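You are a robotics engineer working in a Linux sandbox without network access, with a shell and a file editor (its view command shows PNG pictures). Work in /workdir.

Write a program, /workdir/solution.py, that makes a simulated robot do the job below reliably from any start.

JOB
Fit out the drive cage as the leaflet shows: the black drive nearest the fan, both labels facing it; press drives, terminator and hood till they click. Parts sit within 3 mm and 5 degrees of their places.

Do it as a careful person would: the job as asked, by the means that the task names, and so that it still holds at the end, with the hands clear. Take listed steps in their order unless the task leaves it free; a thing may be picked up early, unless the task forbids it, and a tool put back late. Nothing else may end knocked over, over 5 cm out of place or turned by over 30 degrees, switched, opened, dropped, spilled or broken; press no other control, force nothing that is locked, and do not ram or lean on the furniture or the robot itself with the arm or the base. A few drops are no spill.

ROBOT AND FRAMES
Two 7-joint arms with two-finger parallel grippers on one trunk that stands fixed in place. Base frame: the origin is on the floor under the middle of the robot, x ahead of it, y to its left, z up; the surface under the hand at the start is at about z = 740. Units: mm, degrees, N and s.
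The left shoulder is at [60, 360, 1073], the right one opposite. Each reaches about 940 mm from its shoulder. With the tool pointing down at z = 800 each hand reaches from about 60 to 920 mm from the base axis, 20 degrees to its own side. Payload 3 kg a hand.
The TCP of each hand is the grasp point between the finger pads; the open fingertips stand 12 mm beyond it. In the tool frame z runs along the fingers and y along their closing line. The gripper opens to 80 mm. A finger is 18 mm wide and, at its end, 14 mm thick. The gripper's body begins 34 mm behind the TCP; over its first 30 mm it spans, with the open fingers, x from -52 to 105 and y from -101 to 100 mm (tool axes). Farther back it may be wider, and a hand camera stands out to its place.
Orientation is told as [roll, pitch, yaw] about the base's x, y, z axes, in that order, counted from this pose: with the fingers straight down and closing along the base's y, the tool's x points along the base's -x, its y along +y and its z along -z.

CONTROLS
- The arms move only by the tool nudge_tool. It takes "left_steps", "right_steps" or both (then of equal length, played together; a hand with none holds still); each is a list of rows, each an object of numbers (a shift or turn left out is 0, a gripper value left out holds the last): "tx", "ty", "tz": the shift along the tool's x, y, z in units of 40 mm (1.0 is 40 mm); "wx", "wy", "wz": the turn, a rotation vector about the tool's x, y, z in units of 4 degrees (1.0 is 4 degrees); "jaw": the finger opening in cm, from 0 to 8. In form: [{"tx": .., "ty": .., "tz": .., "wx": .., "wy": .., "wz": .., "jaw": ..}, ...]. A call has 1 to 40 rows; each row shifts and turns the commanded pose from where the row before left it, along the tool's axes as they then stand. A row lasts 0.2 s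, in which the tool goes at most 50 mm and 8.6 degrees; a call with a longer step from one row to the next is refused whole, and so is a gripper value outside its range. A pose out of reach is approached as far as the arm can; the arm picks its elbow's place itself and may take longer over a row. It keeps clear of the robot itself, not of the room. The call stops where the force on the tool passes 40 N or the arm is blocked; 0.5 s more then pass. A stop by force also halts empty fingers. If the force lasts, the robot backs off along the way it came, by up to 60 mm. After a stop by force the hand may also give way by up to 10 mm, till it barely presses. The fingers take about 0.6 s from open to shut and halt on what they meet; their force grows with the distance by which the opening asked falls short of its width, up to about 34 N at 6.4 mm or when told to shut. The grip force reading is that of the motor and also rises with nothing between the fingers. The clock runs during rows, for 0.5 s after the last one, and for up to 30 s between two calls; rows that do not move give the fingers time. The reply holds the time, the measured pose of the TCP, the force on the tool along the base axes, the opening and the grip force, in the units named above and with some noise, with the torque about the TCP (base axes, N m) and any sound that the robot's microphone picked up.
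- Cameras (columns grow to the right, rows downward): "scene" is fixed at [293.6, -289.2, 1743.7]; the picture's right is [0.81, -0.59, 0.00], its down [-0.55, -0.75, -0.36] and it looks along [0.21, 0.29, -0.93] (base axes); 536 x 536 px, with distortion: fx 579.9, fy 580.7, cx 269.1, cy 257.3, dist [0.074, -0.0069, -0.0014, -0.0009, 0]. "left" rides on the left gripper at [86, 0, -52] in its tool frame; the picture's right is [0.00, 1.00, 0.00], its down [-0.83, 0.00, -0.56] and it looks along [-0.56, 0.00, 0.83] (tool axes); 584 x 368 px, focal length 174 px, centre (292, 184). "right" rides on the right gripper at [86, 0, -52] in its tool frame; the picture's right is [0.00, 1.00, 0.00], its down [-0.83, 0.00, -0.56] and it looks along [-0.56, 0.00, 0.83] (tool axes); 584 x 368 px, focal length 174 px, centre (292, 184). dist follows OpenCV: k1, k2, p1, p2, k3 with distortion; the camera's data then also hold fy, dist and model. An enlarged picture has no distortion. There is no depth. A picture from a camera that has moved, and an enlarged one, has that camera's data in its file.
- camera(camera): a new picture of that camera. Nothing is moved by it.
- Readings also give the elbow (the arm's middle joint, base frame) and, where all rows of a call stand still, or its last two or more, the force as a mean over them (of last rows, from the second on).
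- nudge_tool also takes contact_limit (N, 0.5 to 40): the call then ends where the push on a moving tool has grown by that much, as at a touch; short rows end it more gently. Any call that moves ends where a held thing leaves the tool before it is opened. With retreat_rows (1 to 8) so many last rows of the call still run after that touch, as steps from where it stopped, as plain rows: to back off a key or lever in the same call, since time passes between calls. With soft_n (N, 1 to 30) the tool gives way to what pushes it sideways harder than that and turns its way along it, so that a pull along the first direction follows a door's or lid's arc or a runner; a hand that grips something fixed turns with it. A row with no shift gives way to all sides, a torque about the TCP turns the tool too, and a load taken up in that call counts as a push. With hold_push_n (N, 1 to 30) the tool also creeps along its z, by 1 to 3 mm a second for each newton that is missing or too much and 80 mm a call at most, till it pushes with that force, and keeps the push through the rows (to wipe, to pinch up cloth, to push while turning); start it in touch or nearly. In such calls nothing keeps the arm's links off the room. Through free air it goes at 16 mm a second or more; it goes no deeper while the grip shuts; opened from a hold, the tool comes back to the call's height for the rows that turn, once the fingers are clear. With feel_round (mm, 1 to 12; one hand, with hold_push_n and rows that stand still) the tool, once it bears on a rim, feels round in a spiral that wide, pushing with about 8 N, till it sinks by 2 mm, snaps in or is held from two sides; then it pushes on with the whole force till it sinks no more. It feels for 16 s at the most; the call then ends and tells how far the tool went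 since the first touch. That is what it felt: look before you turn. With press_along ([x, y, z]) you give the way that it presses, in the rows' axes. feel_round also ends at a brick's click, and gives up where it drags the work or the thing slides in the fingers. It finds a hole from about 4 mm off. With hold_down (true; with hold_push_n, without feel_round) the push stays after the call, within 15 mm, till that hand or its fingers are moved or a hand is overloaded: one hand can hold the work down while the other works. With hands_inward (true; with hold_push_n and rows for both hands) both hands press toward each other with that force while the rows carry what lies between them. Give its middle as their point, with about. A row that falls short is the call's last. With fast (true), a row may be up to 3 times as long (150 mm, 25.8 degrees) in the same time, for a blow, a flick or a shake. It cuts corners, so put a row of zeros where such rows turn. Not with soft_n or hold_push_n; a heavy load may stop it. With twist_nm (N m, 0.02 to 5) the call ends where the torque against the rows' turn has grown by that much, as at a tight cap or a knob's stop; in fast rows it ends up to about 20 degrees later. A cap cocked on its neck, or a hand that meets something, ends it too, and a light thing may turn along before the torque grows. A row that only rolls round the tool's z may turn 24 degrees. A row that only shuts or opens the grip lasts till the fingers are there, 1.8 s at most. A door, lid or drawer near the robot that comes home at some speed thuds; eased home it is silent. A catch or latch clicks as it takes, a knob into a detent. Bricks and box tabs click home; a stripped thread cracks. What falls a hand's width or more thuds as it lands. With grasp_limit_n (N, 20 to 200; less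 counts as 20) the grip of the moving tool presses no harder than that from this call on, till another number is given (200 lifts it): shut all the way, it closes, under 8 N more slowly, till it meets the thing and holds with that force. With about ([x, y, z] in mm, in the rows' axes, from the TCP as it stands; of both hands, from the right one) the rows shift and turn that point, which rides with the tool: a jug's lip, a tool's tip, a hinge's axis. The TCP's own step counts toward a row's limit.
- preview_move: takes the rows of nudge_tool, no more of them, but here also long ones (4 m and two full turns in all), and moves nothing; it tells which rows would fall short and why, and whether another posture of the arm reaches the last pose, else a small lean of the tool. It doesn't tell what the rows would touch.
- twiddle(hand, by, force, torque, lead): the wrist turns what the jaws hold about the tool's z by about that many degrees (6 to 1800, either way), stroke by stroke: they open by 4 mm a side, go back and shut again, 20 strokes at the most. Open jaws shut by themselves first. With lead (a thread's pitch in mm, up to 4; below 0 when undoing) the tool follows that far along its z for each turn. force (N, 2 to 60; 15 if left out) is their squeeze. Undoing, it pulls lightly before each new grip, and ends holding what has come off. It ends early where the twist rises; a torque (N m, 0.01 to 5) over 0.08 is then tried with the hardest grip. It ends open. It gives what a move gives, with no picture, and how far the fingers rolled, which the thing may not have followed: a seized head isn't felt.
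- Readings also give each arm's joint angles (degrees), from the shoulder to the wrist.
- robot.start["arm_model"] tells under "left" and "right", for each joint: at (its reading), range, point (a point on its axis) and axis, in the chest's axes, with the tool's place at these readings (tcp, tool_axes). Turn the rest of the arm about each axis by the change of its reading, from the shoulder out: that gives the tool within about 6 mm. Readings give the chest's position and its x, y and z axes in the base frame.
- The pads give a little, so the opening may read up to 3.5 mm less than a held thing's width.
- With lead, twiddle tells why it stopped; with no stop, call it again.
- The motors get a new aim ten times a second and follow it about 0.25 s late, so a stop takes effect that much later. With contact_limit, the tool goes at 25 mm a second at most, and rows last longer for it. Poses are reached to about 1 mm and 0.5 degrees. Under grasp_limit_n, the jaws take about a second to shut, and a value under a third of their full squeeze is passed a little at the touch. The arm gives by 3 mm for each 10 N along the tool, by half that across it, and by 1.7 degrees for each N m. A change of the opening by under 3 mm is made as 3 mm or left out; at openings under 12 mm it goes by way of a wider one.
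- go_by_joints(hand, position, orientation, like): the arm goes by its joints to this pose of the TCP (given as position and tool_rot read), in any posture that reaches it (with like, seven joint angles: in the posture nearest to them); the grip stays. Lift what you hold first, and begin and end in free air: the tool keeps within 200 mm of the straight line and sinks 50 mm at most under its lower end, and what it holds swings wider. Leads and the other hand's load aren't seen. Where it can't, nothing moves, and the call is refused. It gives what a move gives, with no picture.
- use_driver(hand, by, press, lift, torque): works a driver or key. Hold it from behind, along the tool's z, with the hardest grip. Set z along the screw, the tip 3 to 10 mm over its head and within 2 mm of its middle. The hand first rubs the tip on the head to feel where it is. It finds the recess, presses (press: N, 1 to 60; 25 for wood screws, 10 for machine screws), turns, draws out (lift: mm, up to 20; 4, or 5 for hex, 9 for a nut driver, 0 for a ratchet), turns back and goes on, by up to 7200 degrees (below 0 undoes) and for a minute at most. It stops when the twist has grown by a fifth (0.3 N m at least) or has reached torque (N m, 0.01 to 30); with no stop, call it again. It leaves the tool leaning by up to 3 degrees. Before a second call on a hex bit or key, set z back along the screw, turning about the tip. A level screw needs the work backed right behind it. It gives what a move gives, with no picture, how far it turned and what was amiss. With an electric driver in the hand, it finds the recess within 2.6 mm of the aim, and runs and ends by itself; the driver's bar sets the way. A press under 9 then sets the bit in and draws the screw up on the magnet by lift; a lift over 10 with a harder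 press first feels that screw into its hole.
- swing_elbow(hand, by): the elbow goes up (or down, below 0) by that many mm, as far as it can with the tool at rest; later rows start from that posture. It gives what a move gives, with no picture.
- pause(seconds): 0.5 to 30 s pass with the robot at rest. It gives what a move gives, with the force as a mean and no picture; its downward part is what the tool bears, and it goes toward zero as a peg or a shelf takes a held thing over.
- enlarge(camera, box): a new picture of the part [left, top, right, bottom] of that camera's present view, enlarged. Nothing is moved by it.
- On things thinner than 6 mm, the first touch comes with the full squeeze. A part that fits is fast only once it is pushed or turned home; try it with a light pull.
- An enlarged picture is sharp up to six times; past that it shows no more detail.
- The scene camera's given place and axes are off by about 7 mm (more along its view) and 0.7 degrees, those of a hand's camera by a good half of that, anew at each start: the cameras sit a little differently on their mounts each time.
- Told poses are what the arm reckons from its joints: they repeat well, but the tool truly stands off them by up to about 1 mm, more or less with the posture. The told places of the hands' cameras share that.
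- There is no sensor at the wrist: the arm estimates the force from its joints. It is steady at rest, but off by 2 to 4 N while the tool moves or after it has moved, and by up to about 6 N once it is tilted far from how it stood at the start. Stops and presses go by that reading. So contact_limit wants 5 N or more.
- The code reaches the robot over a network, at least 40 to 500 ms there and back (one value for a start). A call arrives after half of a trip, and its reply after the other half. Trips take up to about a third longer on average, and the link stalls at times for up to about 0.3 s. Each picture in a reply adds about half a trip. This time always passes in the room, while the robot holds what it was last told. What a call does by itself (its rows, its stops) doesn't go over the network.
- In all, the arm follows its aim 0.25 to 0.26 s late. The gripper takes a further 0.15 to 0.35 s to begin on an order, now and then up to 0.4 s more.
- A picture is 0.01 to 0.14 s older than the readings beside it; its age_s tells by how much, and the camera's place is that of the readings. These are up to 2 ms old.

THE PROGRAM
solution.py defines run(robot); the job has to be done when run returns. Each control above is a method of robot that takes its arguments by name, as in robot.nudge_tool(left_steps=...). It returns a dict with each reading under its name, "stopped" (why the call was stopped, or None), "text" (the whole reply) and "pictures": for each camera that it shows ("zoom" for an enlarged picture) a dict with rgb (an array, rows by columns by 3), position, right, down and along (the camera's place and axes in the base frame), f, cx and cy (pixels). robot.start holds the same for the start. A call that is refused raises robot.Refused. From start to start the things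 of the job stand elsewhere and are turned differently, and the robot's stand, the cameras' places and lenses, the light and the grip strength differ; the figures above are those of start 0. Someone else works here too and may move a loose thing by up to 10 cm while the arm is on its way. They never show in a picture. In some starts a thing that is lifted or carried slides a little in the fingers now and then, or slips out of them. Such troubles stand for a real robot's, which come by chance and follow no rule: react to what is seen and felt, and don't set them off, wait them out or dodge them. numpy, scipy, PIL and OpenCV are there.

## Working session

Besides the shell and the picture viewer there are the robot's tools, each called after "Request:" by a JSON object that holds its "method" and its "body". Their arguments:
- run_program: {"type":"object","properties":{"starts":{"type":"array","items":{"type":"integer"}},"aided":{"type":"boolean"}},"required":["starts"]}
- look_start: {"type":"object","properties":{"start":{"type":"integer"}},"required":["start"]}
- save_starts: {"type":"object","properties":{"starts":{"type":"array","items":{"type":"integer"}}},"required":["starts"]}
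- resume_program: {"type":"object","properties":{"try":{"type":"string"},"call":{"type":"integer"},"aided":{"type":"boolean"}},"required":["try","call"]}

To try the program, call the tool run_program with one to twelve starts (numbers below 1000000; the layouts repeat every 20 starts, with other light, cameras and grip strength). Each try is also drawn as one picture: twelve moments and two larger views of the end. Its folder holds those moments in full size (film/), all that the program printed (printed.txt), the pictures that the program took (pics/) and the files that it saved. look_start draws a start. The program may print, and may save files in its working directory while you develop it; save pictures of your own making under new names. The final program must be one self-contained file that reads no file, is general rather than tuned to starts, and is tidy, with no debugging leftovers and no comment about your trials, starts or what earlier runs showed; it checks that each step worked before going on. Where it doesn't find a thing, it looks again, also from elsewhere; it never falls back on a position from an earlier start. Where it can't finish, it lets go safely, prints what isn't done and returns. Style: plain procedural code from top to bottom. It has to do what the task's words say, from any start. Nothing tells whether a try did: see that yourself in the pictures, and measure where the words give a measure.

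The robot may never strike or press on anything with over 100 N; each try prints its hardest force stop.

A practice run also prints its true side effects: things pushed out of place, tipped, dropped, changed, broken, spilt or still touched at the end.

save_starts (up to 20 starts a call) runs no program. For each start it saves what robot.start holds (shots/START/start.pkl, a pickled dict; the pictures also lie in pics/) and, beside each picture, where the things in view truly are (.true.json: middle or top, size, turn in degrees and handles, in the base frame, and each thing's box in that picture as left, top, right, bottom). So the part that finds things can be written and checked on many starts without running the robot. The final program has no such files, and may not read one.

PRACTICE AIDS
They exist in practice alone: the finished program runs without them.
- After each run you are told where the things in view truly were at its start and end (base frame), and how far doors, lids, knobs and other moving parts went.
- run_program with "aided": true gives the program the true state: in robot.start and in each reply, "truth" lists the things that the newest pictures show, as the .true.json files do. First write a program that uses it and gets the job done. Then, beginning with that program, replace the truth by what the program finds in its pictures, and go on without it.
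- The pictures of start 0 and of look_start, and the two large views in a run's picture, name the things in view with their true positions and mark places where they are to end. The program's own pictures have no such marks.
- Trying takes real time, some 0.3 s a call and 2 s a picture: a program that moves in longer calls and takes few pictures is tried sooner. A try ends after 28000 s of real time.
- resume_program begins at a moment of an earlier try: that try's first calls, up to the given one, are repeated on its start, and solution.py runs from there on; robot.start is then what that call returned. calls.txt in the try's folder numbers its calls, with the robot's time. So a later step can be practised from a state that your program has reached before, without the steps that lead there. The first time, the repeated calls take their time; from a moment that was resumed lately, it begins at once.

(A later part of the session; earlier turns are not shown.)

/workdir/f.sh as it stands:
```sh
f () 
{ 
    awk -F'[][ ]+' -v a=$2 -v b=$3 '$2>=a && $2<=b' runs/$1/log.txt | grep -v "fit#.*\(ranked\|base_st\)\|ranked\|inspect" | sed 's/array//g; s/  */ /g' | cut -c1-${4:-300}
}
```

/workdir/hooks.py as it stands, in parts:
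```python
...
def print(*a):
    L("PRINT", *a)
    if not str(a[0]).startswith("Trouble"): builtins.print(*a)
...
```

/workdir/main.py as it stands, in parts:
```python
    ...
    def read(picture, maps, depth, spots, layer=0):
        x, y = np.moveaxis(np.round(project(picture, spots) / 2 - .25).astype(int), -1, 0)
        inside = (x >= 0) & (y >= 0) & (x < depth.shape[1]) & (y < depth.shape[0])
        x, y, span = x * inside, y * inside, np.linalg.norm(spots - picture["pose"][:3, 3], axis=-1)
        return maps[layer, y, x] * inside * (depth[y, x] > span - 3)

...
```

```bash
cd /workdir; python3 lg.py 046 .0 | sed -E 's/stopped in row [0-9]+ \((left|right) hand\): the held thing left the tool[^]]*//g; s/ +/ /g; s/zrow \[[^]]*\]//g; s/the (rail [0-9]|fan|filter|hood|terminator) //g' | grep -v "^ <discover" | cut -c1-330
```

```text
## 046_start164 [602 1677] PRINT real s 3156 pics 143 clicks 1
[68] rail 1: L DROP *thud !83[ slipped out of the fingers]
[83] rail 1: <seek rail 1@83> found:err [ 0.55 -0.12 -0.25] tilt 90/90 at [718. 150. 744.]  {c7.1 w33 sk[0,-0,14] [3,2] None} Lp low0.6 <seek rail 1@128> found:err [-0.1 -0.85 0.11] tilt 90/90 at [519. 385. 744.]  {c13.2 w33 sk[0,0,0] [35,56] 'rail holder'} L sink -0.3 L sink 1.3 ok
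[183] rail 3: R DROP *thud, thud !200[ slipped out of the fingers]
[200] rail 3: NOTSEEN <seek rail 3@206> found:err [-0.44 1.63 2.02] tilt 91/90 at [ 765. -102. 746.]  NOWAY !224[ no arm can bring to its place]
[224] rail 3: <seek rail 3@224> found:err [-0.5 2.31 3.35] tilt 91/90 at [ 765. -102. 747.]  NOWAY !239[ no arm can bring to its place]
[239] rail 3: <seek rail 3@239> found:err [0.49 0.23 0.19] tilt 90/90 at [ 765. -104. 744.]  NOWAY !254[ no arm can bring to its place]
[254] rail 3: <seek rail 3@254> found:err [ 0.16 0.21 -0.32] tilt 90/90 at [ 765. -104. 744.]  NOWAY !269[ no arm can bring to its place] GIVEUP
[269] fan: L DROP *thud !283[ slipped out of the fingers]
[283] fan: NOTSEEN <seek fan@292> found:err [0.25 0.01 0.31] tilt 74/74 at [537. 11. 765.]  NOWAY dragged !336[ lay where no hand could take it]
[336] fan: <seek fan@336> found:err [-0.39 0.3 -0.26] tilt 74/74 at [536. 10. 765.]  NOWAY dragged !364[ lay where no hand could take it]
[364] fan: <seek fan@364> found:err [ 0.05 -0.03 -0.56] tilt 74/74 at [534. 9. 764.]  NOWAY dragged !391[ lay where no hand could take it]
[391] fan: <seek fan@391> found:err [-0.22 0.58 -0.2 ] tilt 74/74 at [533. 9. 765.]  NOWAY dragged !418[ lay where no hand could take it] GIVEUP
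[418] filter: L DROP *thud !434[ slipped out of the fingers]
[434] filter: <seek filter@434> found:err [-0.68 -0.44 0.13] tilt 90/90 at [525. 131. 768.]  NOWAY dragged !453[ lay where no hand could take it]
[453] filter: <seek filter@453> found:err [-0.59 -0.38 0.4 ] tilt 90/90 at [524. 142. 768.]  NOWAY dragged !483[ lay where no hand could take it]
[483] filter: <seek filter@483> found:err [-0.47 -0.93 0.21] tilt 97/97 at [530. 183. 766.]  NOWAY dragged !515[ lay where no hand could take it]
[515] filter: <seek filter@515> found:err [-0.15 -0.85 -0.04] tilt 99/100 at [526. 182. 767.]  NOWAY !!541[stopped in row 23 (left hand): the force on the tool passed its limit at 40 N (the readings are from after the] dragged !542[ lay where no hand could take it] GIVEUP
[542] terminator: NOWAY !542[ no arm can bring to its place]
[542] terminator: NOWAY !542[ no arm can bring to its place]
[542] terminator: NOWAY !542[ no arm can bring to its place]
[542] terminator: NOWAY !542[ no arm can bring to its place]
[542] terminator: NOWAY !542[ no arm can bring to its place] GIVEUP
[542] hood: R DROP *thud !559[ slipped out of the fingers]
[559] hood: <seek hood@559> found:err [-1.51 -0.26 0.05] tilt 0/0 at [ 460. -341. 777.]  R sink 0.7pppp *snappppp z-0.28 ok
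## 046_start165 [725 1945] PRINT real s 2546 pics 164 clicks 2
[60] rail 1: L DROP *thud !73[ slipped out of the fingers]
[73] rail 1: <seek rail 1@73> found:err [ 0.63 -0.54 0.72] tilt 90/90 at [716. 14. 750.]  NOWAY dragged !95[ lay where no hand could take it]
[95] rail 3: R DROP *thud !110[ slipped out of the fingers]
[110] rail 3: NOTSEEN <seek rail 3@116> found:err [-0.03 -0.68 -0.02] tilt 90/90 at [ 930. -222. 744.]  NOWAY !137[ no arm can bring to its place]
[137] rail 1: <seek rail 1@137> found:err [0.44 0.2 0.6 ] tilt 90/90 at [688. -15. 745.]  {c6.3 w33 sk[0,-0,0] [0,0] None} Lp low0.6 <seek rail 1@180> found:err [1.13 0.44 0.79] tilt 90/90 at [647. 402. 745.]  {c13.1 w33 sk[0,0,0] [31,59] 'rail holder'} L sink -0.1 L sink 3.6 sink 4.1 sink 0.2 ok
[260] rail 3: <seek rail 3@260> found:err [-0.08 -0.49 0.04] tilt 90/90 at [ 930. -221. 744.]  NOWAY !272[ no arm can bring to its place]
[272] rail 3: <seek rail 3@272> found:err [ 0.07 -0.54 -0.39] tilt 90/90 at [ 930. -222. 744.]  NOWAY !283[ no arm can bring to its place]
[283] rail 3: <seek rail 3@283> found:err [-0.09 -0.69 0.35] tilt 90/90 at [ 930. -222. 744.]  NOWAY !293[ no arm can bring to its place] GIVEUP
[293] fan: R DROP *thud !308[ slipped out of the fingers]
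[308] fan: <seek fan@308> found:err [ 1.35 -0.3 -0.25] tilt 57/57 at [702. 174. 801.]  {c12.5 w25 sk[-17,-0,-0] [68,7] None} Lp low-0.1 <seek fan@349> found:err [ 0.75 -0.05 0.59] tilt 90/90 at [669. 411. 781.]  {c12.3 w11 sk[0,-0,0] [51,39] 'rail holder'} L sink 0.6 R sink 0.7 ok
[420] filter: R DROP *thud !436[ slipped out of the fingers]
[436] filter: <seek filter@436> found:err [ 0.44 0.17 -1.36] tilt 0/0 at [660. 92. 800.]  R sink 0.2 ok
[483] terminator: R DROP !499[ slipped out of the fingers]
[499] terminator: <seek terminator@499> found:err [-0.06 -0.07 0.45] tilt 88/90 at [ 738. -625. 748.]  {c4.2 w47 sk[0,-0,0] [2,4] None} Rp low1.4 <seek terminator@539> found:err [-0. -0.63 0.4 ] tilt 87/90 at [ 720. -601. 748.]  {c21.8 w47 sk[-0,0,-0] [52,35] 'rail holder'} R sink -0.5 R sink 7.8ppppp *snappppp z-0.61 ok
[619] hood: R DROP !636[ slipped out of the fingers]
[636] hood: <seek hood@636> found:err [-0.68 -1.33 -0.05] tilt 152/152 at [ 624. -342. 777.]  {c15.6 w3 sk[0,0,0] [43,56] None} Lp low1.3 <seek hood@675> found:err [0.99 0.23 0.49] tilt 90/90 at [672. 392. 802.]  {c6.5 w12 sk[0,0,0] [55,35] 'cage'} L sink 1.5pppppp *snappppp z0.33 ok
## 046_start166 [465 1343] PRINT real s 1924 pics 139 clicks 0
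[55] rail 1: L DROP !68[ slipped out of the fingers]
[68] rail 1: ok
[69] rail 3: L DROP *thud !84[ slipped out of the fingers]
[84] rail 3: NOTSEEN <seek rail 3@93> found:err [-1.88 -0.66 -0.63] tilt 87/87 at [ 396. -131. 746.]  {c12.1 w33 sk[-0,-0,0] [37,50] 'rail holder'} L sink -0.4 L sink 0.6 ok
[166] fan: L DROP *thud, thud, thud !184[ slipped out of the fingers]
[184] fan: NOTSEEN <seek fan@193> !217[ was not found]
[217] fan: NOTSEEN <seek fan@222> !244[ was not found]
[244] fan: ok
[245] filter: R DROP !259[ slipped out of the fingers]
[259] filter: <seek filter@259> found:err [-1.02 -0.09 -0.16] tilt 0/0 at [484. 204. 801.]  L sink 0.6 ok
[298] terminator: R DROP *thud !316[ slipped out of the fingers]
[316] terminator: <seek terminator@316> found:err [-2.41 0.03 0.63] tilt 90/90 at [ 775. -246. 749.]  NOWAY !332[ no arm can bring to its place]
[332] terminator: <seek terminator@332> found:err [-2.46 0.06 0.34] tilt 89/90 at [ 775. -246. 748.]  NOWAY !343[ no arm can bring to its place]
[343] terminator: <seek terminator@343> found:err [-2.43 0.49 -0.69] tilt 88/90 at [ 775. -246. 747.]  NOWAY !353[ no arm can bring to its place]
[353] terminator: <seek terminator@353> found:err [-2.44 0.53 -0.38] tilt 88/90 at [ 775. -245. 748.]  NOWAY !363[ no arm can bring to its place] GIVEUP
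[363] hood: R DROP *thud, thud !377[ slipped out of the fingers]
[377] hood: <seek hood@377> !395[ was not found]
[395] hood: <seek hood@395> !413[ was not found]
[413] hood: <seek hood@413> !439[ was not found]
[439] hood: <seek hood@439> !464[ was not found] GIVEUP
## 046_start167 [778 1587] PRINT real s 1570 pics 189 clicks 2
[63] rail 1: L DROP !76[ slipped out of the fingers]
[76] rail 1: <seek rail 1@76> found:err [ 0.84 -0.06 0.46] tilt 104/103 at [537. 318. 789.]  {c5.4 w4 sk[2,0,-0] [16,3] None} Lp low2.1 <seek rail 1@110> found:err [ 0.88 -0.73 1.38] tilt 90/90 at [539. 428. 757.]  {c12.1 w4 sk[0,-0,0] [44,46] 'rail holder'} L sink 0.7 L sink 5.9 sink 0.6 ok
[182] rail 3: L DROP *thud !195[ slipped out of the fingers]
[195] rail 3: <seek rail 3@195> found:err [-0.03 -0.61 1.49] tilt 26/25 at [602. 184. 847.]  L sink 0.4 ok
[255] fan: L DROP !273[ slipped out of the fingers]
[273] fan: NOTSEEN <seek fan@282> !308[ the right arm did not arrive (out of reach)]
[308] fan: NOTSEEN <seek fan@315> !352[ was not found]
[352] fan: NOTSEEN <seek fan@361> !409[ was not found]
[409] fan: NOTSEEN <seek fan@418> found:err [-2.84 -8.92 12.89] tilt 7/97 at [541. 96. 796.]  !456[ the fingers missed the fan] GIVEUP
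[456] filter: L DROP !472[ slipped out of the fingers]
[472] filter: <seek filter@472> found:err [0.3 0.22 0.27] tilt 0/0 at [520. 188. 801.]  L sink 0.9 ok
[517] terminator: R DROP !534[ slipped out of the fingers]
[534] terminator: <seek terminator@534> found:err [0.1 1.2 0.05] tilt 1/0 at [ 549. -383. 771.]  R !!554[] *thud !554[ slipped out of the fingers]
[554] terminator: <seek terminator@554> found:err [0.6 1.4 0.22] tilt 90/90 at [ 548. -347. 758.]  {c6.8 w47 sk[0,-0,0] [13,13] None} Rp low0.5 <seek terminator@591> found:err [1.38 0.61 0.09] tilt 88/90 at [ 638. -488. 748.]  {c11.3 w47 sk[0,0,0] [23,65] 'drive holder'} R sink 7.2 sink 7.6 sink 0.9 {c4.7 w47 sk[2,-0,2] [3,3] 'd
[720] hood: R DROP *thud !735[ slipped out of the fingers]
[735] hood: <seek hood@735> found:err [ 0.58 1.03 -0.83] tilt 6/5 at [ 470. -246. 774.]  R sink 1.1pppp *snappppp z-0.25 ok
## 046_start168 [622 1752] PRINT real s 3168 pics 153 clicks 0
[58] rail 1: L DROP *thud !70[ slipped out of the fingers]
[70] rail 1: <seek rail 1@70> found:err [ 10.81 -13.29 0.87] tilt 90/90 at [619. 272. 767.]  {c11.9 w8 sk[7,-0,0] [16,16] None} Lp low0.5 <seek rail 1@104> found:err [-17.14 -7.88 0.65] tilt 90/90 at [510. 399. 757.]  {c14.9 w4 sk[0,-0,0] [29,61] 'rail holder'} !130[ the fingers missed the rail 1]
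[130] rail 3: L DROP !144[ slipped out of the fingers]
[144] rail 3: ok
[145] rail 1: <seek rail 1@145> found:err [-1.19 0.01 0.53] tilt 90/90 at [529. 411. 757.]  {c13.2 w8 sk[0,-0,0] [55,35] 'rail holder'} L sink 1.1 L sink 0.1 ok
[203] fan: L DROP *thud !216[ slipped out of the fingers]
[216] fan: <seek fan@216> found:err [-0.14 0.09 0.47] tilt 90/90 at [447. 52. 752.]  {c6.0 w30 sk[0,-0,0] [1,0] None} Lp low-0.1 <seek fan@268> found:err [-0.72 -0.07 0.53] tilt 90/90 at [593. 479. 753.]  {c12.6 w30 sk[0,0,0] [38,52] None} Lp low0.2 <seek fan@302> found:err [-0.55 0.36 0.29] tilt 0/0 at [695. 403. 791.]  L sink 
[340] filter: L DROP *thud !357[ slipped out of the fingers]
[357] filter: NOTSEEN <seek filter@366> found:err [-0.27 0.35 -0.11] tilt 66/66 at [514. 86. 762.]  {c21.0 w30 sk[-11,-0,17] [6,59] 'rail holder'} R !!413[] *thud !413[ slipped out of the fingers]
[413] filter: <seek filter@413> found:err [-0.84 0.04 -0.03] tilt 89/90 at [483. 53. 743.]  NOWAY dragged !456[ lay where no hand could take it]
[456] filter: <seek filter@456> found:err [-16.65 -13.95 0.27] tilt 91/90 at [490. 25. 743.]  {c5.9 w30 sk[-0,0,0] [0,1] None} !490[ the fingers missed the filter]
[490] filter: <seek filter@490> found:err [-16.77 -13.89 0.21] tilt 91/90 at [490. 25. 743.]  NOWAY !!514[stopped in row 10 (left hand): the force on the tool passed its limit at 40 N (the readings are from after the] !!515[stopped in row 4 (left hand): the force on the tool passed its limit at 40 N (the readings are from after 
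[516] terminator: NOWAY !516[ no arm can bring to its place]
[516] terminator: NOWAY !516[ no arm can bring to its place]
[516] terminator: NOWAY !516[ no arm can bring to its place]
[516] terminator: NOWAY !516[ no arm can bring to its place]
[516] terminator: NOWAY !516[ no arm can bring to its place] GIVEUP
[516] hood: R DROP !535[ slipped out of the fingers]
[535] hood: <seek hood@535> found:err [ 0.54 0.56 -0.37] tilt 165/165 at [ 650. -193. 782.]  NOWAY !572[ the left hand met something on its way down]
[572] hood: <seek hood@572> found:err [ 0.8 0.57 -0.13] tilt 165/165 at [ 650. -193. 782.]  NOWAY !589[ the right hand met something on its way down]
[589] hood: <seek hood@589> found:err [0.98 0.61 0.49] tilt 165/165 at [ 651. -193. 781.]  NOWAY !604[ the right hand met something on its way down]
[604] hood: <seek hood@604> found:err [0.88 0.85 0.34] tilt 165/165 at [ 652. -193. 781.]  NOWAY !619[ the left hand met something on its way down] GIVEUP
## 046_start169 [874 1960] PRINT real s 1829 pics 201 clicks 1
[48] rail 1: L DROP !59[ slipped out of the fingers]
[59] rail 1: <seek rail 1@59> found:err [ 0.72 -0.7 0.75] tilt 90/90 at [708. 151. 745.]  {c18.7 w33 sk[12,-0,21] [26,65] 'rail holder'} L sink 1.1 L sink 1.7 ok
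[133] rail 3: L DROP *thud !147[ slipped out of the fingers]
[147] rail 3: <seek rail 3@147> found:err [ 0.52 -0.32 -0.29] tilt 115/115 at [580. 259. 790.]  {c10.8 w33 sk[0,-0,2] [18,43] None} Lp low6.7 <seek rail 3@191> found:err [-0.04 -0.19 0.49] tilt 90/90 at [514. 529. 744.]  {c15.2 w33 sk[0,-0,0] [31,59] 'rail holder'} L sink -0.2 L sink 0.7 ok
[263] fan: L DROP *thud, thud !280[ slipped out of the fingers]
[280] fan: <seek fan@280> found:err [-0.01 0.14 0.73] tilt 90/90 at [403. 325. 753.]  {c15.9 w30 sk[0,0,0] [48,42] 'rail holder'} !302[ the right arm did not arrive (out of reach)]
[302] fan: <seek fan@302> found:err [0. 0.13 0.85] tilt 90/90 at [403. 325. 753.]  {c15.3 w30 sk[0,-0,0] [47,43] 'rail holder'} !326[ the right arm did not arrive (out of reach)]
[326] fan: <seek fan@326> !328[ts was refused: it found no way there; nothing moved] found:err [0.17 0.07 0.07] tilt 90/90 at [403. 325. 752.]  {c15.1 w30 sk[0,0,0] [49,41] 'rail holder'} !344[ the right arm did not arrive (out of reach)]
[344] fan: <seek fan@344> found:err [0.02 0.01 0.9 ] tilt 90/90 at [403. 325. 753.]  {c14.8 w30 sk[0,-0,0] [51,39] 'rail holder'} !362[ the right arm did not arrive (out of reach)] GIVEUP
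[362] filter: !363[ts was refused: it found no way there; nothing moved] L DROP *thud !379[ slipped out of the fingers]
[379] filter: <seek filter@379> found:err [ 0.76 -0.5 0.59] tilt 45/46 at [573. 184. 787.]  {c12.7 w6 sk[0,-0,0] [42,12] 'rail holder'} L sink 1.5 L sink 0.7 ok
[452] terminator: R DROP *thud !470[ slipped out of the fingers]
[470] terminator: <seek terminator@470> found:err [ 0.58 -0.26 0.7 ] tilt 89/90 at [406. -82. 749.]  {c14.8 w47 sk[-0,-0,7] [23,65] 'drive holder'} R sink 6.9 sink 7.4 sink 7.2 sink 6.9 sink 6.2 sink 6.8 !555[ does not go home] <put_back right@555>p low3.2
[564] terminator: <seek terminator@564> found:err [ 0.72 -1.03 1.08] tilt 88/90 at [409. -83. 749.]  {c17.2 w47 sk[-0,-0,14] [26,62] 'drive holder'} R sink 7.3 sink 9.2 sink 7.4 sink 7.2 sink 7.7 sink 8.4 !634[ does not go home] <put_back right@634> !!636[] *thud
[636] terminator: <seek terminator@636> found:err [ 0.91 -0.21 2.67] tilt 88/90 at [ 398. -137. 751.]  {c17.8 w47 sk[-13,-0,-11] [28,60] 'drive holder'} R sink 7.7 sink 0.1 R !!699[] *thud !699[ slipped out of the fingers]
[699] terminator: <seek terminator@699> found:err [-0.08 -0.48 0.07] tilt 2/2 at [562. 92. 779.]  {c0.3 w47 sk[0,0,0] [3,5] 'rail holder'} L !!728[] *thud !728[ slipped out of the fingers] GIVEUP
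[728] hood: !733[ is not where it was]
[733] hood: <seek hood@733> found:err [ 0.73 -1.04 0.46] tilt 1/0 at [ 501. -246. 777.]  R DROP *thud !757[ slipped out of the fingers]
[757] hood: <seek hood@757> found:err [ 0.33 -0.16 -0.16] tilt 149/150 at [504. -40. 774.]  {c13.0 w3 sk[-1,0,-0] [42,60] None} L !!786[] *thud !786[ slipped out of the fingers]
[786] hood: <seek hood@786> found:err [ 0.42 -0.22 0.28] tilt 161/161 at [481. -49. 772.]  {c12.9 w3 sk[0,-0,0] [51,51] None} Lp low-0.0 <seek hood@823> found:err [ 0.27 -0.42 0.01] tilt 90/90 at [601. 576. 802.]  {c6.8 w12 sk[0,0,0] [60,30] 'cage'} L sink 1.4pppp *snappppp z-0.03 ok
## 046_start170 [424 787] PRINT real s 710 pics 109 clicks 2
[56] rail 1: L DROP !66[ slipped out of the fingers]
[66] rail 1: <seek rail 1@66> found:err [ 0.14 -0.2 0.42] tilt 0/0 at [630. 420. 823.]  L sink -0.3 ok
[105] rail 3: L DROP !118[ slipped out of the fingers]
[118] rail 3: NOTSEEN <seek rail 3@127> found:err [-0.47 -1.09 1.3 ] tilt 10/11 at [640. 73. 833.]  L sink 0.3 ok
[177] fan: L DROP !194[ slipped out of the fingers]
[194] fan: <seek fan@194> found:err [ 0.46 -0.79 0.09] tilt 11/11 at [544. 388. 807.]  L sink 0.1 ok
[229] filter: L DROP !245[ slipped out of the fingers]
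[245] filter: NOTSEEN <seek filter@250> found:err [ 0.38 -0.9 0.69] tilt 54/55 at [576. 106. 877.]  L sink 0.4 ok
[297] terminator: R DROP !315[ slipped out of the fingers]
[315] terminator: <seek terminator@315> found:err [-0.71 -1.1 0.42] tilt 0/0 at [ 602. -259. 771.]  R sink 6.3ppppp *snappppp z-0.8 ok
[361] hood: R DROP *thud !377[ slipped out of the fingers]
[377] hood: <seek hood@377> found:err [-0.19 -1.55 -0.48] tilt 6/6 at [ 537. -105. 775.]  R sink 1.0ppppp *snappppp z-0.26 ok
## 046_start171 [755 1809] PRINT real s 1989 pics 201 clicks 0
[50] rail 1: L DROP !63[ slipped out of the fingers]
[63] rail 1: <seek rail 1@63> found:err [-0.64 0.36 0.12] tilt 90/90 at [733. 179. 744.]  NOWAY dragged !85[ lay where no hand could take it]
[85] rail 3: L DROP !98[ slipped out of the fingers]
[98] rail 3: NOTSEEN <seek rail 3@107> found:err [-0.3 1.14 -0.7 ] tilt 136/135 at [ 615. -186. 799.]  {c17.5 w33 sk[12,-0,10] [73,14] None} Lp low4.3 <seek rail 3@150> found:err [-0.02 -0.62 0.31] tilt 90/90 at [555. 361. 744.]  {c12.5 w33 sk[0,0,0] [41,49] 'rail holder'} L sink 0.2 L sink 2.5 ok
[216] rail 1: <seek rail 1@216> found:err [-0.1 0.47 0.23] tilt 90/90 at [763. 341. 744.]  {c14.3 w33 sk[0,-0,0] [34,57] 'rail holder'} L sink -0.2 L sink 0.9 ok
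[277] fan: R DROP !295[ slipped out of the fingers]
[295] fan: ok
[296] filter: R DROP *thud !310[ slipped out of the fingers]
[310] filter: <seek filter@310> found:err [-0.1 -0.57 -0.26] tilt 69/69 at [555. 80. 805.]  {c16.2 w30 sk[12,-0,0] [70,18] 'rail holder'} !341[ the fingers missed the filter]
[341] filter: <seek filter@341> found:err [ 0.26 -0.01 -0.26] tilt 69/69 at [555. 80. 805.]  {c15.1 w6 sk[-13,0,-24] [33,35] 'rail holder'} L <discover rail holder@366> !374[ the rail holder was not found] <put_back left@374>p low69.4
[382] filter: <seek filter@382> !407[ was not found]
[407] filter: <seek filter@407> !443[ was not found] GIVEUP
[443] terminator: R DROP *thud !459[ slipped out of the fingers]
[459] terminator: <seek terminator@459> !483[ was not found]
[483] terminator: <seek terminator@483> !506[ was not found]
[506] terminator: <seek terminator@506> !523[ was not found]
[523] terminator: <seek terminator@523> !545[ was not found] GIVEUP
[545] hood: R DROP !561[ slipped out of the fingers]
[561] hood: <seek hood@561> found:err [ 0.01 1.07 -0.27] tilt 180/180 at [ 790. -270. 767.]  {c19.0 w3 sk[0,0,0] [39,50] None} R !!598[] *thud !598[ slipped out of the fingers]
[598] hood: <seek hood@598> found:err [ 0.13 -0.7 0.69] tilt 158/157 at [563. 475. 768.]  {c12.1 w3 sk[0,-0,0] [56,37] None} Lp low0.2 <seek hood@636> found:err [0.03 0.53 0.74] tilt 90/90 at [601. 412. 803.]  {c8.3 w12 sk[0,0,0] [50,40] 'cage'} L <discover cage@660> sink 28.3 sink 27.9 sink 28.0 sink 27.7 sink 28.0 sink 28.0 !6
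[697] hood: <seek hood@697> found:err [ 0.18 -0.91 18.32] tilt 0/180 at [608. 246. 785.]  !731[ the fingers missed the hood]
[731] hood: <seek hood@731> found:err [ 0.1 -1.08 17.78] tilt 0/180 at [608. 246. 785.]  !753[ the fingers missed the hood] GIVEUP
```

```bash
cd /workdir && grep -n "seated" runs/046_start166/log.txt | cut -c1-200; grep -h "seated fan" runs/04[56]*/log.txt runs/037*/log.txt | sed -E 's/.*share=([0-9.]+).*/\1/' | tr '\n' ' '; echo; . ./f.sh; f 046_start171 310 385 230
```

```text
56:[ 69   133]   fit#30 seated rail pic25 f=868 share=0.77 d= [-0.39 -0.08  0.3  -0.06  0.05 -0.35]
57:[ 69   133]   fit#31 seated rail pic25 f=868 share=0.78 d= [-0.43 -0.47  0.76 -0.28  0.09 -0.37]
58:[ 69   133]   seated -> True
74:[ 85   166]   fit#36 seated rail pic28 f=868 share=0.13 d= [-0.06  0.12 -0.05 -0.02 -0.04  0.35]
75:[ 85   166]   fit#37 seated rail pic28 f=868 share=0.13 d= [-0.08  0.38  0.67 -0.11 -0.02  0.41]
77:[ 89   172]   fit#39 seated rail pic29 f=868 share=0.06 d= [-0.63  0.06 -0.32 -0.03 -0.07 -0.15]
78:[ 89   172]   fit#40 seated rail pic29 f=868 share=0.08 d= [0.73 1.7  3.   0.8  0.24 2.07]
80:[ 93   179]   fit#42 seated rail pic30 f=832 share=0.06 d= [-0.44 -0.92 -0.29  0.24 -0.07  0.  ]
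81:[ 93   179]   fit#43 seated rail pic30 f=832 share=0.07 d= [-2.34 -1.23  3.89 -0.57 -0.25  1.54]
82:[ 93   179]   seated -> False
135:[166   374]   fit#67 seated rail pic45 f=830 share=0.79 d= [-0.48  0.5  -0.03  0.01 -0.07  0.1 ]
136:[166   374]   fit#68 seated rail pic45 f=830 share=0.79 d= [-0.51  1.53  0.3   0.73 -0.04  0.08]
137:[166   374]   seated -> True
155:[185   415]   fit#75 seated fan pic49 f=798 share=0.33 d= [ 0.83 -0.71 -1.03  0.04  0.05 -0.08]
156:[185   415]   fit#76 seated fan pic49 f=798 share=0.48 d= [ 0.74  3.96 -1.49 -1.66  0.35 -0.18]
158:[189   422]   fit#78 seated fan pic50 f=676 share=0.44 d= [-0.88  2.11 -1.68  0.37 -0.16 -0.65]
159:[189   422]   fit#79 seated fan pic50 f=676 share=0.62 d= [-1.17  1.74 -1.37 -2.32  0.33  0.1 ]
161:[193   429]   fit#81 seated fan pic51 f=478 share=0.32 d= [ 1.13  1.59  1.84 -0.18  0.03  0.03]
162:[193   429]   fit#82 seated fan pic51 f=478 share=0.38 d= [-2.88  1.77 -2.4  -0.19 -0.73 -0.06]
163:[193   429]   seated -> False
176:[218   501]   fit#84 seated fan pic61 f=551 share=0.44 d= [ 0.61  1.74  1.89 -0.23  0.02  0.1 ]
177:[218   501]   fit#85 seated fan pic61 f=551 share=0.43 d= [-0.26  1.9  -4.52 -0.93 -0.03 -0.3 ]
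179:[220   516]   fit#87 seated fan pic62 f=437 share=0.37 d= [-2.72 -1.22 -0.56  0.09 -0.3  -0.7 ]
180:[220   516]   fit#88 seated fan pic62 f=437 share=0.41 d= [-2.85  1.53 -2.11 -2.78 -0.01 -1.86]
182:[222   521]   fit#90 seated fan pic63 f=437 share=0.32 d= [-0.91  0.3  -1.19 -0.06 -0.06 -0.01]
183:[222   521]   fit#91 seated fan pic63 f=437 share=0.39 d= [-0.66 -2.67 -5.38 -0.19 -0.68 -0.58]
184:[222   521]   seated -> False
197:[245   585]   fit#93 seated fan pic73 f=554 share=0.50 d= [ 0.63  1.66  1.91 -0.11  0.02  0.03]
198:[245   585]   fit#94 seated fan pic73 f=554 share=0.50 d= [-0.27  1.61 -4.61 -1.93  0.09 -0.6 ]
199:[245   585]   seated -> True
245:[298   724]   fit#113 seated filter pic85 f=514 share=0.84 d= [-0.35  0.05 -0.12 -0.22  0.04 -0.1 ]
246:[298   724]   fit#114 seated filter pic85 f=514 share=0.89 d= [-0.39 -0.51  0.03 -1.49  0.12 -0.16]
247:[298   724]   seated -> True
0.91 0.92 0.79 0.78 0.78 0.78 0.96 0.96 0.69 0.73 0.61 0.59 0.78 0.77 0.90 0.90 0.75 0.75 0.73 0.72 0.77 0.76 0.97 1.02 0.35 0.34 0.38 0.36 0.34 0.49 0.59 0.59 0.33 0.48 0.44 0.62 0.32 0.38 0.44 0.43 0.37 0.41 0.32 0.39 0.50 0.50 0.28 0.28 0.18 0.44 0.27 0.31 0.20 0.23 0.18 0.22 0.21 0.40 0.20 0.26 0.21 0.45 0.26 0.26 0.25 0.26 0.14 0.41 0.36 0.46 0.53 0.54 0.76 0.76 0.53 0.55 0.78 0.78 0.53 0.55 0.90 0.91 0.62 0.64 0.55 0.56 0.83 0.82 0.74 0.74 0.76 0.74 0.95 0.96 0.82 0.81 0.78 0.78 0.86 0.87 
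[310 687] TROUBLE in insert the filter slipped out of the fingers
[310 687] TROUBLE in install the filter slipped out of the fingers
[310 687] PRINT Trouble: the filter slipped out of the fingers.
[310 687] install =========== filter
[310 687] seek filter
[325 728] seek -> err [-0.1 -0.57 -0.26] tilt 69/69 at [555. 80. 805.] zrow [-0.93 0. 0.36]
[325 728] next_leg -> ('', 'left', 'cost', 16.2, 'w', 30, 'skew', ([12.17, -0. , 0. ]), 'lean', [70, 18], 'to', 'rail holder', ([ 52.2, -50.2, 9.6, 0. , 0. , 0. ]), 'tool on part', ([ 0. , -10.89, 100.88, 0. , -17.91, 90. ]))
[327 742] fit#111 check_part filter pic84 f=859 share=0.70 d= [ 0.59 0.41 -0.03 -0.01 -0.03 -0.53]
[327 742] fit#112 check_part filter pic84 f=859 share=0.74 d= [ 1.21 0.79 -1.12 0.01 0.14 -0.5 ]
[331 753] fit#113 check_part filter pic85 f=585 share=0.62 d= [1.11 0.62 0.07 0.05 0.02 0.23]
[331 753] fit#114 check_part filter pic85 f=585 share=0.78 d= [-0.67 -0.37 1.25 0.14 -0.12 -0.41]
[337 761] way_up -> [0. 0.26 0.97]
[339 764] jaws -> (0, 0.0)
[341 766] jaws -> (np.int64(48), 47.6)
[341 766] TROUBLE in pick the fingers missed the filter
[341 766] TROUBLE in install the fingers missed the filter
[341 766] PRINT Trouble: the fingers missed the filter.
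[341 766] install =========== filter
[341 766] seek filter
[350 784] seek -> err [ 0.26 -0.01 -0.26] tilt 69/69 at [555. 80. 805.] zrow [-0.93 -0. 0.36]
[350 784] next_leg -> ('', 'left', 'cost', 15.1, 'w', 6, 'skew', ([-13.57, 0. , -24.34]), 'lean', [33, 35], 'to', 'rail holder', ([ 52.2, -50.2, 9.6, 0. , 0. , 0. ]), 'tool on part', ([ -6.19, 0. , 91.46, 0. , -35.24, 0. ]))
[352 798] fit#115 check_part filter pic90 f=630 share=0.73 d= [ 0.5 0.23 -0.02 0. -0.06 -0.2 ]
[352 798] fit#116 check_part filter pic90 f=630 share=0.78 d= [ 1.13 0.06 -1.92 0.02 -0.18 -0.27]
[355 806] fit#117 check_part filter pic91 f=427 share=0.77 d= [ 0.35 -0.33 -0.02 -0.01 -0.03 -0.22]
[355 806] fit#118 check_part filter pic91 f=427 share=0.78 d= [ 0.59 -0.38 -0.44 -0.04 -0.05 -0.25]
[361 814] way_up -> [0. 0.57 0.82]
[363 816] jaws -> (0, 13.3)
[364 821] pick -> ('left', 'w', 5.6, 'F', [1.5, 0.1, -6.7], ([ -3.84, 0. , 90.54, 0. , -34.88, 0. ]), 'sag', 1, [37, 28, 3, 113, -46, 60, -2])
[366 826] fit#119 measure filter pic92 f=194 share=0.77 d= [-2.66 -0.45 0.1 0.26 0.16 0.01]
[366 826] fit#120 measure filter pic92 f=194 share=0.78 d= [-2.35 -0.45 -0.02 0.27 -0.09 0.03]
[366 826] fit#121 measure filter pic92 f=194 share=0.79 d= [-2.41 -0.49 -0.01 0.28 -0.13 0.09]
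[366 826] measure -> err [ 0.15 -2.1 1.04] tilt 0/1 at [556. 95. 980.] zrow [-0.01 0. 1. ]
[366 826] discover rail holder
[368 831] best_match -> ('set', 6, ([665.02, 23.96, 740.76, -0.22, 0.17, -60.31]), 0.24)
[370 834] best_match -> ('set', 6, ([666.54, 15.54, 742.62, 0.27, -0.08, -63.92]), 0.27)
[372 838] best_match -> ('set', 6, ([ 756.12, -104.48, 741.24, -0.42, 0.06, -101.25]), 0.22)
[374 842] best_match -> ('set', 6, ([656.92, -72.73, 735.02, -0.16, 0.16, 98.84]), 0.27)
[374 842] TROUBLE in discover the rail holder was not found
[374 842] TROUBLE in align the rail holder was not found
[374 842] TROUBLE in insert the rail holder was not found
[374 842] TROUBLE in install the rail holder was not found
[374 842] PRINT Trouble: the rail holder was not found.
[374 842] put_back left
[377 855] nudge left 40 7 F [1.3, -0.6, -1.5] w 5.4 z 895.1 TOUCH 
[378 856] nudge left 28 9 F [0.6, 1.4, -1.0] w 5.4 z 894.0 TOUCH 
[379 858] bear -> (([-0.2, 0.1, -1.4]), -1, ([-30.54, 1.82, 105.22, 13.05, 67.29, 25.31]))
[379 858] lower -> (np.float64(69.4), [0.6, 0.4, -2.2])
[381 860] jaws -> (17.4, 17.5)
[382 862] install =========== filter
[382 862] seek filter
```

View /workdir/runs/046_start171/film.png

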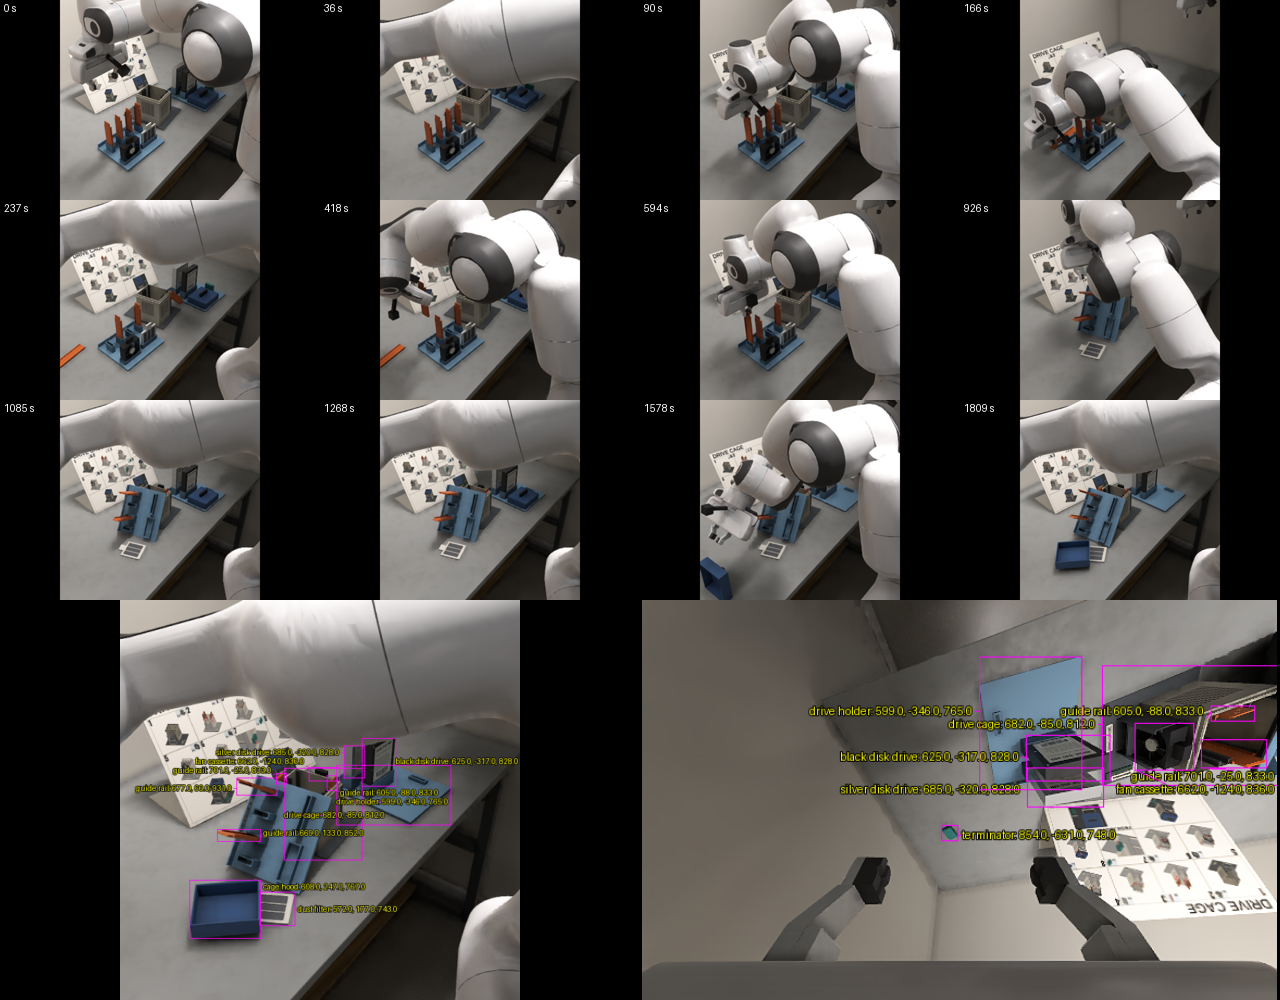

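```bash
cd /workdir && grep -h "GLIDE" runs/046*/log.txt runs/044*/log.txt | cut -c1-520; grep -h "pick ->" runs/045*/log.txt runs/046*/log.txt | sed -E "s/.*'w', ([0-9.]+), 'F', \[[^,]*, [^,]*, ([^]]*)\].*/\1 \2/" | python3 -c "
import sys,numpy as np
a=np.array([l.split() for l in sys.stdin],float)
for lo,hi in((0,8),(8,20),(20,26.2),(26.2,36),(36,80)):
    b=a[(a[:,0]>=lo)&(a[:,0]<hi),1];print(lo,hi,len(b),np.percentile(b,[0,2,10,50,90,100]).round(1))"
```

```text
[308   638] GLIDE right want [ 148.9  -160.7   981.29    0.     -5.    -13.34] is [ 154.5 -153.7  981.3   -0.5   -2.3   -6.4] [11.8, -98.7, 59.6, 173.6, 59.2, 100.0, 23.6] [1.8, 1.1, 0.0] (array(171.14), array([ 5.27, 70.31, 86.25])) time: 637.6
[302   647] GLIDE right want [ 355.17  320.61  785.89    1.     48.84 -174.41] is [ 355.5  321.6  941.4    0.1   47.9 -175.1] [63.5, 38.5, 13.6, 89.7, -69.8, 56.8, -68.0] [0.6, 0.0, -1.2] (array(632.31), array([ 69.41,  48.84, -59.57])) time: 646.6
[326   703] GLIDE right want [ 353.52  320.47  782.63    1.14   48.32 -174.35] is [ 355.   321.3  938.2    0.9   47.8 -174.7] [46.0, 44.9, 38.3, 88.7, -84.1, 68.2, -66.0] [0.3, -0.3, -0.5] (array(632.74), array([ 68.84,  48.65, -59.87])) time: 702.8
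[344   750] GLIDE right want [ 356.5   321.09  943.64   -0.05   49.14 -175.21] is [ 356.9  310.   947.9   -0.4   48.2 -178.4] [46.2, 42.3, 37.2, 90.5, -82.1, 68.8, -63.8] [1.1, -1.5, -0.5] (array(610.19), array([ 62.02,  53.27, -71.  ])) time: 750.3
[362   800] GLIDE right want [ 356.63  321.11  945.55    0.03   50.73 -175.15] is [ 361.7  308.   948.5    0.3   50.  -178.5] [52.9, 39.8, 27.9, 90.5, -78.2, 66.0, -63.8] [1.4, 1.4, -0.1] (array(609.88), array([ 63.83,  54.  , -69.71])) time: 800.0
0 8 87 [-6.7 -4.2 -2.7 -1.   0.3  1.6]
8 20 23 [-4.8 -4.5 -3.8 -2.1 -1.4  0.4]
20 26.2 26 [-10.4  -9.1  -7.   -5.4  -3.    4.1]
26.2 36 65 [-3.8 -3.6 -2.4 -0.9  0.2  0.7]
36 80 39 [-4.9 -3.5 -2.8 -1.2  0.1  1.3]
```

```bash
cd /workdir && cat > x_f.py <<'EOF'
import glob,re,pickle,sys,collections
import numpy as np
rows=[]
for d in sorted(glob.glob('runs/0[34]*')):
    try: L=open(d+'/log.txt').read().splitlines()
    except: continue
    if int(d[5:8])<int(sys.argv[1]): continue
    cur=None;ev={}
    for l in L:
        m=re.match(r'\[\s*(\d+)\s+(\d+)\]\s+(.*)',l)
        if not m: continue
        n,t,x=m.groups()
        if '=====' in x: cur=x.split('= ')[-1]
        elif x.startswith('DROP at'): ev.setdefault(cur,dict(forced=True,first=None,ok=False,tr=[]))
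        elif x.startswith('PRINT Trouble') and 'slipped' in x: ev.setdefault(cur,dict(forced=False,first=None,ok=False,tr=[]))
        elif cur in ev:
            e=ev[cur]
            if x.startswith('seek ->') and e['first'] is None: e['first']=re.sub(r' +',' ',re.sub(r'.*tilt','tilt',x).split('zrow')[0]);e['call']=n
            elif x.startswith('seated -> True') or "*snap" in x or "snap" in x: e['ok']=True
            elif x.startswith('PRINT Trouble'): e['tr'].append(re.sub(r'the (rail \d|fan|filter|hood|terminator|\w+ drive)','',x[15:]).strip()[:22])
    for k,e in ev.items(): rows.append((d[5:],k,e))
c=collections.Counter((re.sub(r' \d','',k),e['forced'],e['ok']) for d,k,e in rows)
for k in sorted(c): print(k,c[k])
for d,k,e in rows:
    if not e['ok']: print(d,k,'F' if e['forced'] else 'NAT',e['first'],list(dict.fromkeys(e['tr']))[:3])
EOF
python3 x_f.py 33
```

```text
('black drive', True, False) 2
('black drive', True, True) 10
('fan', True, False) 3
('fan', True, True) 5
('filter', True, False) 3
('filter', True, True) 5
('hood', False, True) 2
('hood', True, False) 3
('hood', True, True) 5
('rail', False, True) 4
('rail', True, False) 10
('rail', True, True) 28
('silver drive', True, False) 7
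('silver drive', True, True) 5
('terminator', True, False) 3
('terminator', True, True) 3
033_start112 rail 3 F tilt 91/90 at [ 874. -105. 744.]  ['no arm can bring  to i']
033_start112 rail 4 F tilt 24/24 at [ 692. -154. 827.]  ['no arm can bring  to i']
033_start113 rail 1 F None ['was not found.']
033_start114 rail 3 F tilt 28/28 at [ 613. -115. 826.]  ['lay where no hand coul']
033_start114 rail 4 F tilt 28/28 at [ 613. -115. 826.]  ['lay where no hand coul']
033_start117 rail 3 F tilt 38/37 at [552. -46. 812.]  ['no arm can bring  to i']
033_start121 rail 3 F tilt 30/30 at [681. -68. 825.]  ['lay where no hand coul', 'no arm can bring  to i']
033_start123 rail 4 F tilt 29/29 at [671. 3. 824.]  ['no arm can bring  to i']
044_start140 black drive F tilt 92/93 at [ 440. -175. 756.]  ['lay where no hand coul']
044_start141 silver drive F tilt 68/68 at [684. -56. 913.]  ['does not go home.']
044_start142 silver drive F tilt 89/90 at [ 898. -110. 754.]  ['no arm can bring  to i', 'lay where no hand coul']
044_start144 silver drive F tilt 89/90 at [ 734. -216. 756.]  ['no arm can bring  to i']
044_start146 silver drive F tilt 78/102 at [ 702. -243. 783.]  ['lay where no hand coul', 'was not found.']
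044_start147 silver drive F None ['was not found.']
044_start150 silver drive F None ['was not found.']
044_start150 black drive F tilt 79/79 at [588. -4. 771.]  ['lay where no hand coul', 'no arm can bring  to i']
044_start151 silver drive F tilt 89/90 at [ 769. -276. 776.]  ['lay where no hand coul']
046_start164 rail 3 F tilt 91/90 at [ 765. -102. 746.]  ['no arm can bring  to i']
046_start164 fan F tilt 74/74 at [537. 11. 765.]  ['lay where no hand coul']
046_start164 filter F tilt 90/90 at [525. 131. 768.]  ['lay where no hand coul']
046_start165 rail 3 F tilt 90/90 at [ 930. -222. 744.]  ['no arm can bring  to i']
046_start166 terminator F tilt 90/90 at [ 775. -246. 749.]  ['no arm can bring  to i']
046_start166 hood F None ['was not found.']
046_start167 fan F tilt 7/97 at [541. 96. 796.]  ['the right arm did not ', 'was not found.', 'the fingers missed .']
046_start168 filter F tilt 66/66 at [514. 86. 762.]  ['lay where no hand coul', 'the fingers missed .']
046_start168 hood F tilt 165/165 at [ 650. -193. 782.]  ['the left hand met some', 'the right hand met som']
046_start169 fan F tilt 90/90 at [403. 325. 753.]  ['the right arm did not ']
046_start169 terminator F tilt 89/90 at [406. -82. 749.]  ['does not go home.']
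046_start171 filter F tilt 69/69 at [555. 80. 805.]  ['the fingers missed .', 'the rail holder was no', 'was not found.']
046_start171 terminator F None ['was not found.']
046_start171 hood F tilt 180/180 at [ 790. -270. 767.]  ['does not go home.', 'the fingers missed .']
```

```bash
cd /workdir && . ./f.sh; f 046_start168 500 517 330; f 046_start164 530 543 330; grep -n "^51[0-6]" runs/046_start168/calls.txt; ls runs/046_start168/film
```

```text
[507 1307] seek -> err [-16.77 -13.89 0.21] tilt 91/90 at [490. 25. 743.] zrow [-0.01 -1. -0.02]
[507 1307] next_leg -> no way
[507 1307] drag filter
[514 1356] nudge left 11 6 F [-0.7, 1.1, 2.2] w 0.0 z 751.8 !!stopped in row 10 (left hand): the force on the tool passed its limit at 40 N (the readings are from after the stop); the commanded pose is now the measured one 
[515 1358] nudge left 37 push6 F [-1.4, 1.2, 2.9] w 0.0 z 752.0 !!stopped in row 4 (left hand): the force on the tool passed its limit at 40 N (the readings are from after the stop); the commanded pose is now the measured one 
[516 1360] drag -> err [-15.41 -19.88 0.21] tilt 91/90 at [492. 19. 743.] zrow [-0.01 -1. -0.02]
[516 1360] TROUBLE in install the filter lay where no hand could take it
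[516 1360] PRINT Trouble: the filter lay where no hand could take it.
[516 1360] GIVEUP filter
[516 1360] install =========== terminator
[516 1360] next_leg -> no way
[516 1360] drag terminator
[516 1360] TROUBLE in drag no arm can bring the terminator to its place
[516 1360] TROUBLE in install no arm can bring the terminator to its place
[516 1360] PRINT Trouble: no arm can bring the terminator to its place.
[516 1360] install =========== terminator
[516 1360] next_leg -> no way
[516 1360] drag terminator
[516 1360] TROUBLE in drag no arm can bring the terminator to its place
[516 1360] TROUBLE in install no arm can bring the terminator to its place
[516 1360] PRINT Trouble: no arm can bring the terminator to its place.
[516 1360] install =========== terminator
[516 1360] next_leg -> no way
[516 1360] drag terminator
[516 1360] TROUBLE in drag no arm can bring the terminator to its place
[516 1360] TROUBLE in install no arm can bring the terminator to its place
[516 1360] PRINT Trouble: no arm can bring the terminator to its place.
[516 1360] install =========== terminator
[516 1360] next_leg -> no way
[516 1360] drag terminator
[516 1360] TROUBLE in drag no arm can bring the terminator to its place
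[516 1360] TROUBLE in install no arm can bring the terminator to its place
[516 1360] PRINT Trouble: no arm can bring the terminator to its place.
[516 1360] install =========== terminator
[516 1360] next_leg -> no way
[516 1360] drag terminator
[516 1360] TROUBLE in drag no arm can bring the terminator to its place
[516 1360] TROUBLE in install no arm can bring the terminator to its place
[516 1360] PRINT Trouble: no arm can bring the terminator to its place.
[516 1360] GIVEUP terminator
[516 1360] install =========== hood
[516 1360] next_leg -> ('', 'right', 'cost', 1.0, 'w', 57, 'skew', ([0., 0., 0.]), 'lean', [0, 0], 'to', 'cage', ([ 0. , 0. , 136.8, 0. , 0. , 0. ]), 'tool on part', ([ 0., 0., 49., 0., -0., 90.]))
[533 1479] seek -> err [-0.15 -0.85 -0.04] tilt 99/100 at [526. 182. 767.] zrow [ 0.23 0.96 -0.16]
[533 1479] next_leg -> no way
[533 1479] drag filter
[540 1527] nudge left 11 6 F [-0.2, 0.6, 0.9] w 0.0 z 780.0 TOUCH 
[541 1532] nudge left 40 push6 F [0.2, 0.7, 1.2] w 0.0 z 752.3 !!stopped in row 23 (left hand): the force on the tool passed its limit at 40 N (the readings are from after the stop); the commanded pose is now the measured one 
[542 1534] drag -> err [-7.61 71.23 2.96] tilt 99/95 at [522. 260. 767.] zrow [ 0.23 0.96 -0.16]
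[542 1534] TROUBLE in install the filter lay where no hand could take it
[542 1534] PRINT Trouble: the filter lay where no hand could take it.
[542 1534] GIVEUP filter
[542 1534] install =========== terminator
[542 1534] next_leg -> no way
[542 1534] drag terminator
[542 1534] TROUBLE in drag no arm can bring the terminator to its place
[542 1534] TROUBLE in install no arm can bring the terminator to its place
[542 1534] PRINT Trouble: no arm can bring the terminator to its place.
[542 1534] install =========== terminator
[542 1534] next_leg -> no way
[542 1534] drag terminator
[542 1534] TROUBLE in drag no arm can bring the terminator to its place
[542 1534] TROUBLE in install no arm can bring the terminator to its place
[542 1534] PRINT Trouble: no arm can bring the terminator to its place.
[542 1534] install =========== terminator
[542 1534] next_leg -> no way
[542 1534] drag terminator
[542 1534] TROUBLE in drag no arm can bring the terminator to its place
[542 1534] TROUBLE in install no arm can bring the terminator to its place
[542 1534] PRINT Trouble: no arm can bring the terminator to its place.
[542 1534] install =========== terminator
[542 1534] next_leg -> no way
[542 1534] drag terminator
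[542 1534] TROUBLE in drag no arm can bring the terminator to its place
[542 1534] TROUBLE in install no arm can bring the terminator to its place
[542 1534] PRINT Trouble: no arm can bring the terminator to its place.
[542 1534] install =========== terminator
[542 1534] next_leg -> no way
[542 1534] drag terminator
[542 1534] TROUBLE in drag no arm can bring the terminator to its place
[542 1534] TROUBLE in install no arm can bring the terminator to its place
[542 1534] PRINT Trouble: no arm can bring the terminator to its place.
[542 1534] GIVEUP terminator
[542 1534] install =========== hood
[542 1534] next_leg -> ('', 'right', 'cost', 0.0, 'w', 12, 'skew', ([0., 0., 0.]), 'lean', [0, 0], 'to', 'cage', ([ 0. , 0. , 136.8, 0. , 0. , 180. ]), 'tool on part', ([ 0., 0., 49., 0., -0., 0.]))
510:510 1341.6 s go_by_joints
511:511 1342.6 s nudge_tool
512:512 1351.4 s nudge_tool
513:513 1353.4 s nudge_tool
514:514 1356.1 s nudge_tool
515:515 1357.6 s nudge_tool
516:516 1359.8 s nudge_tool
00_0s.png
01_39s.png
02_92s.png
03_135s.png
04_270s.png
05_385s.png
06_609s.png
07_841s.png
08_1037s.png
09_1245s.png
10_1566s.png
11_1753s.png
```

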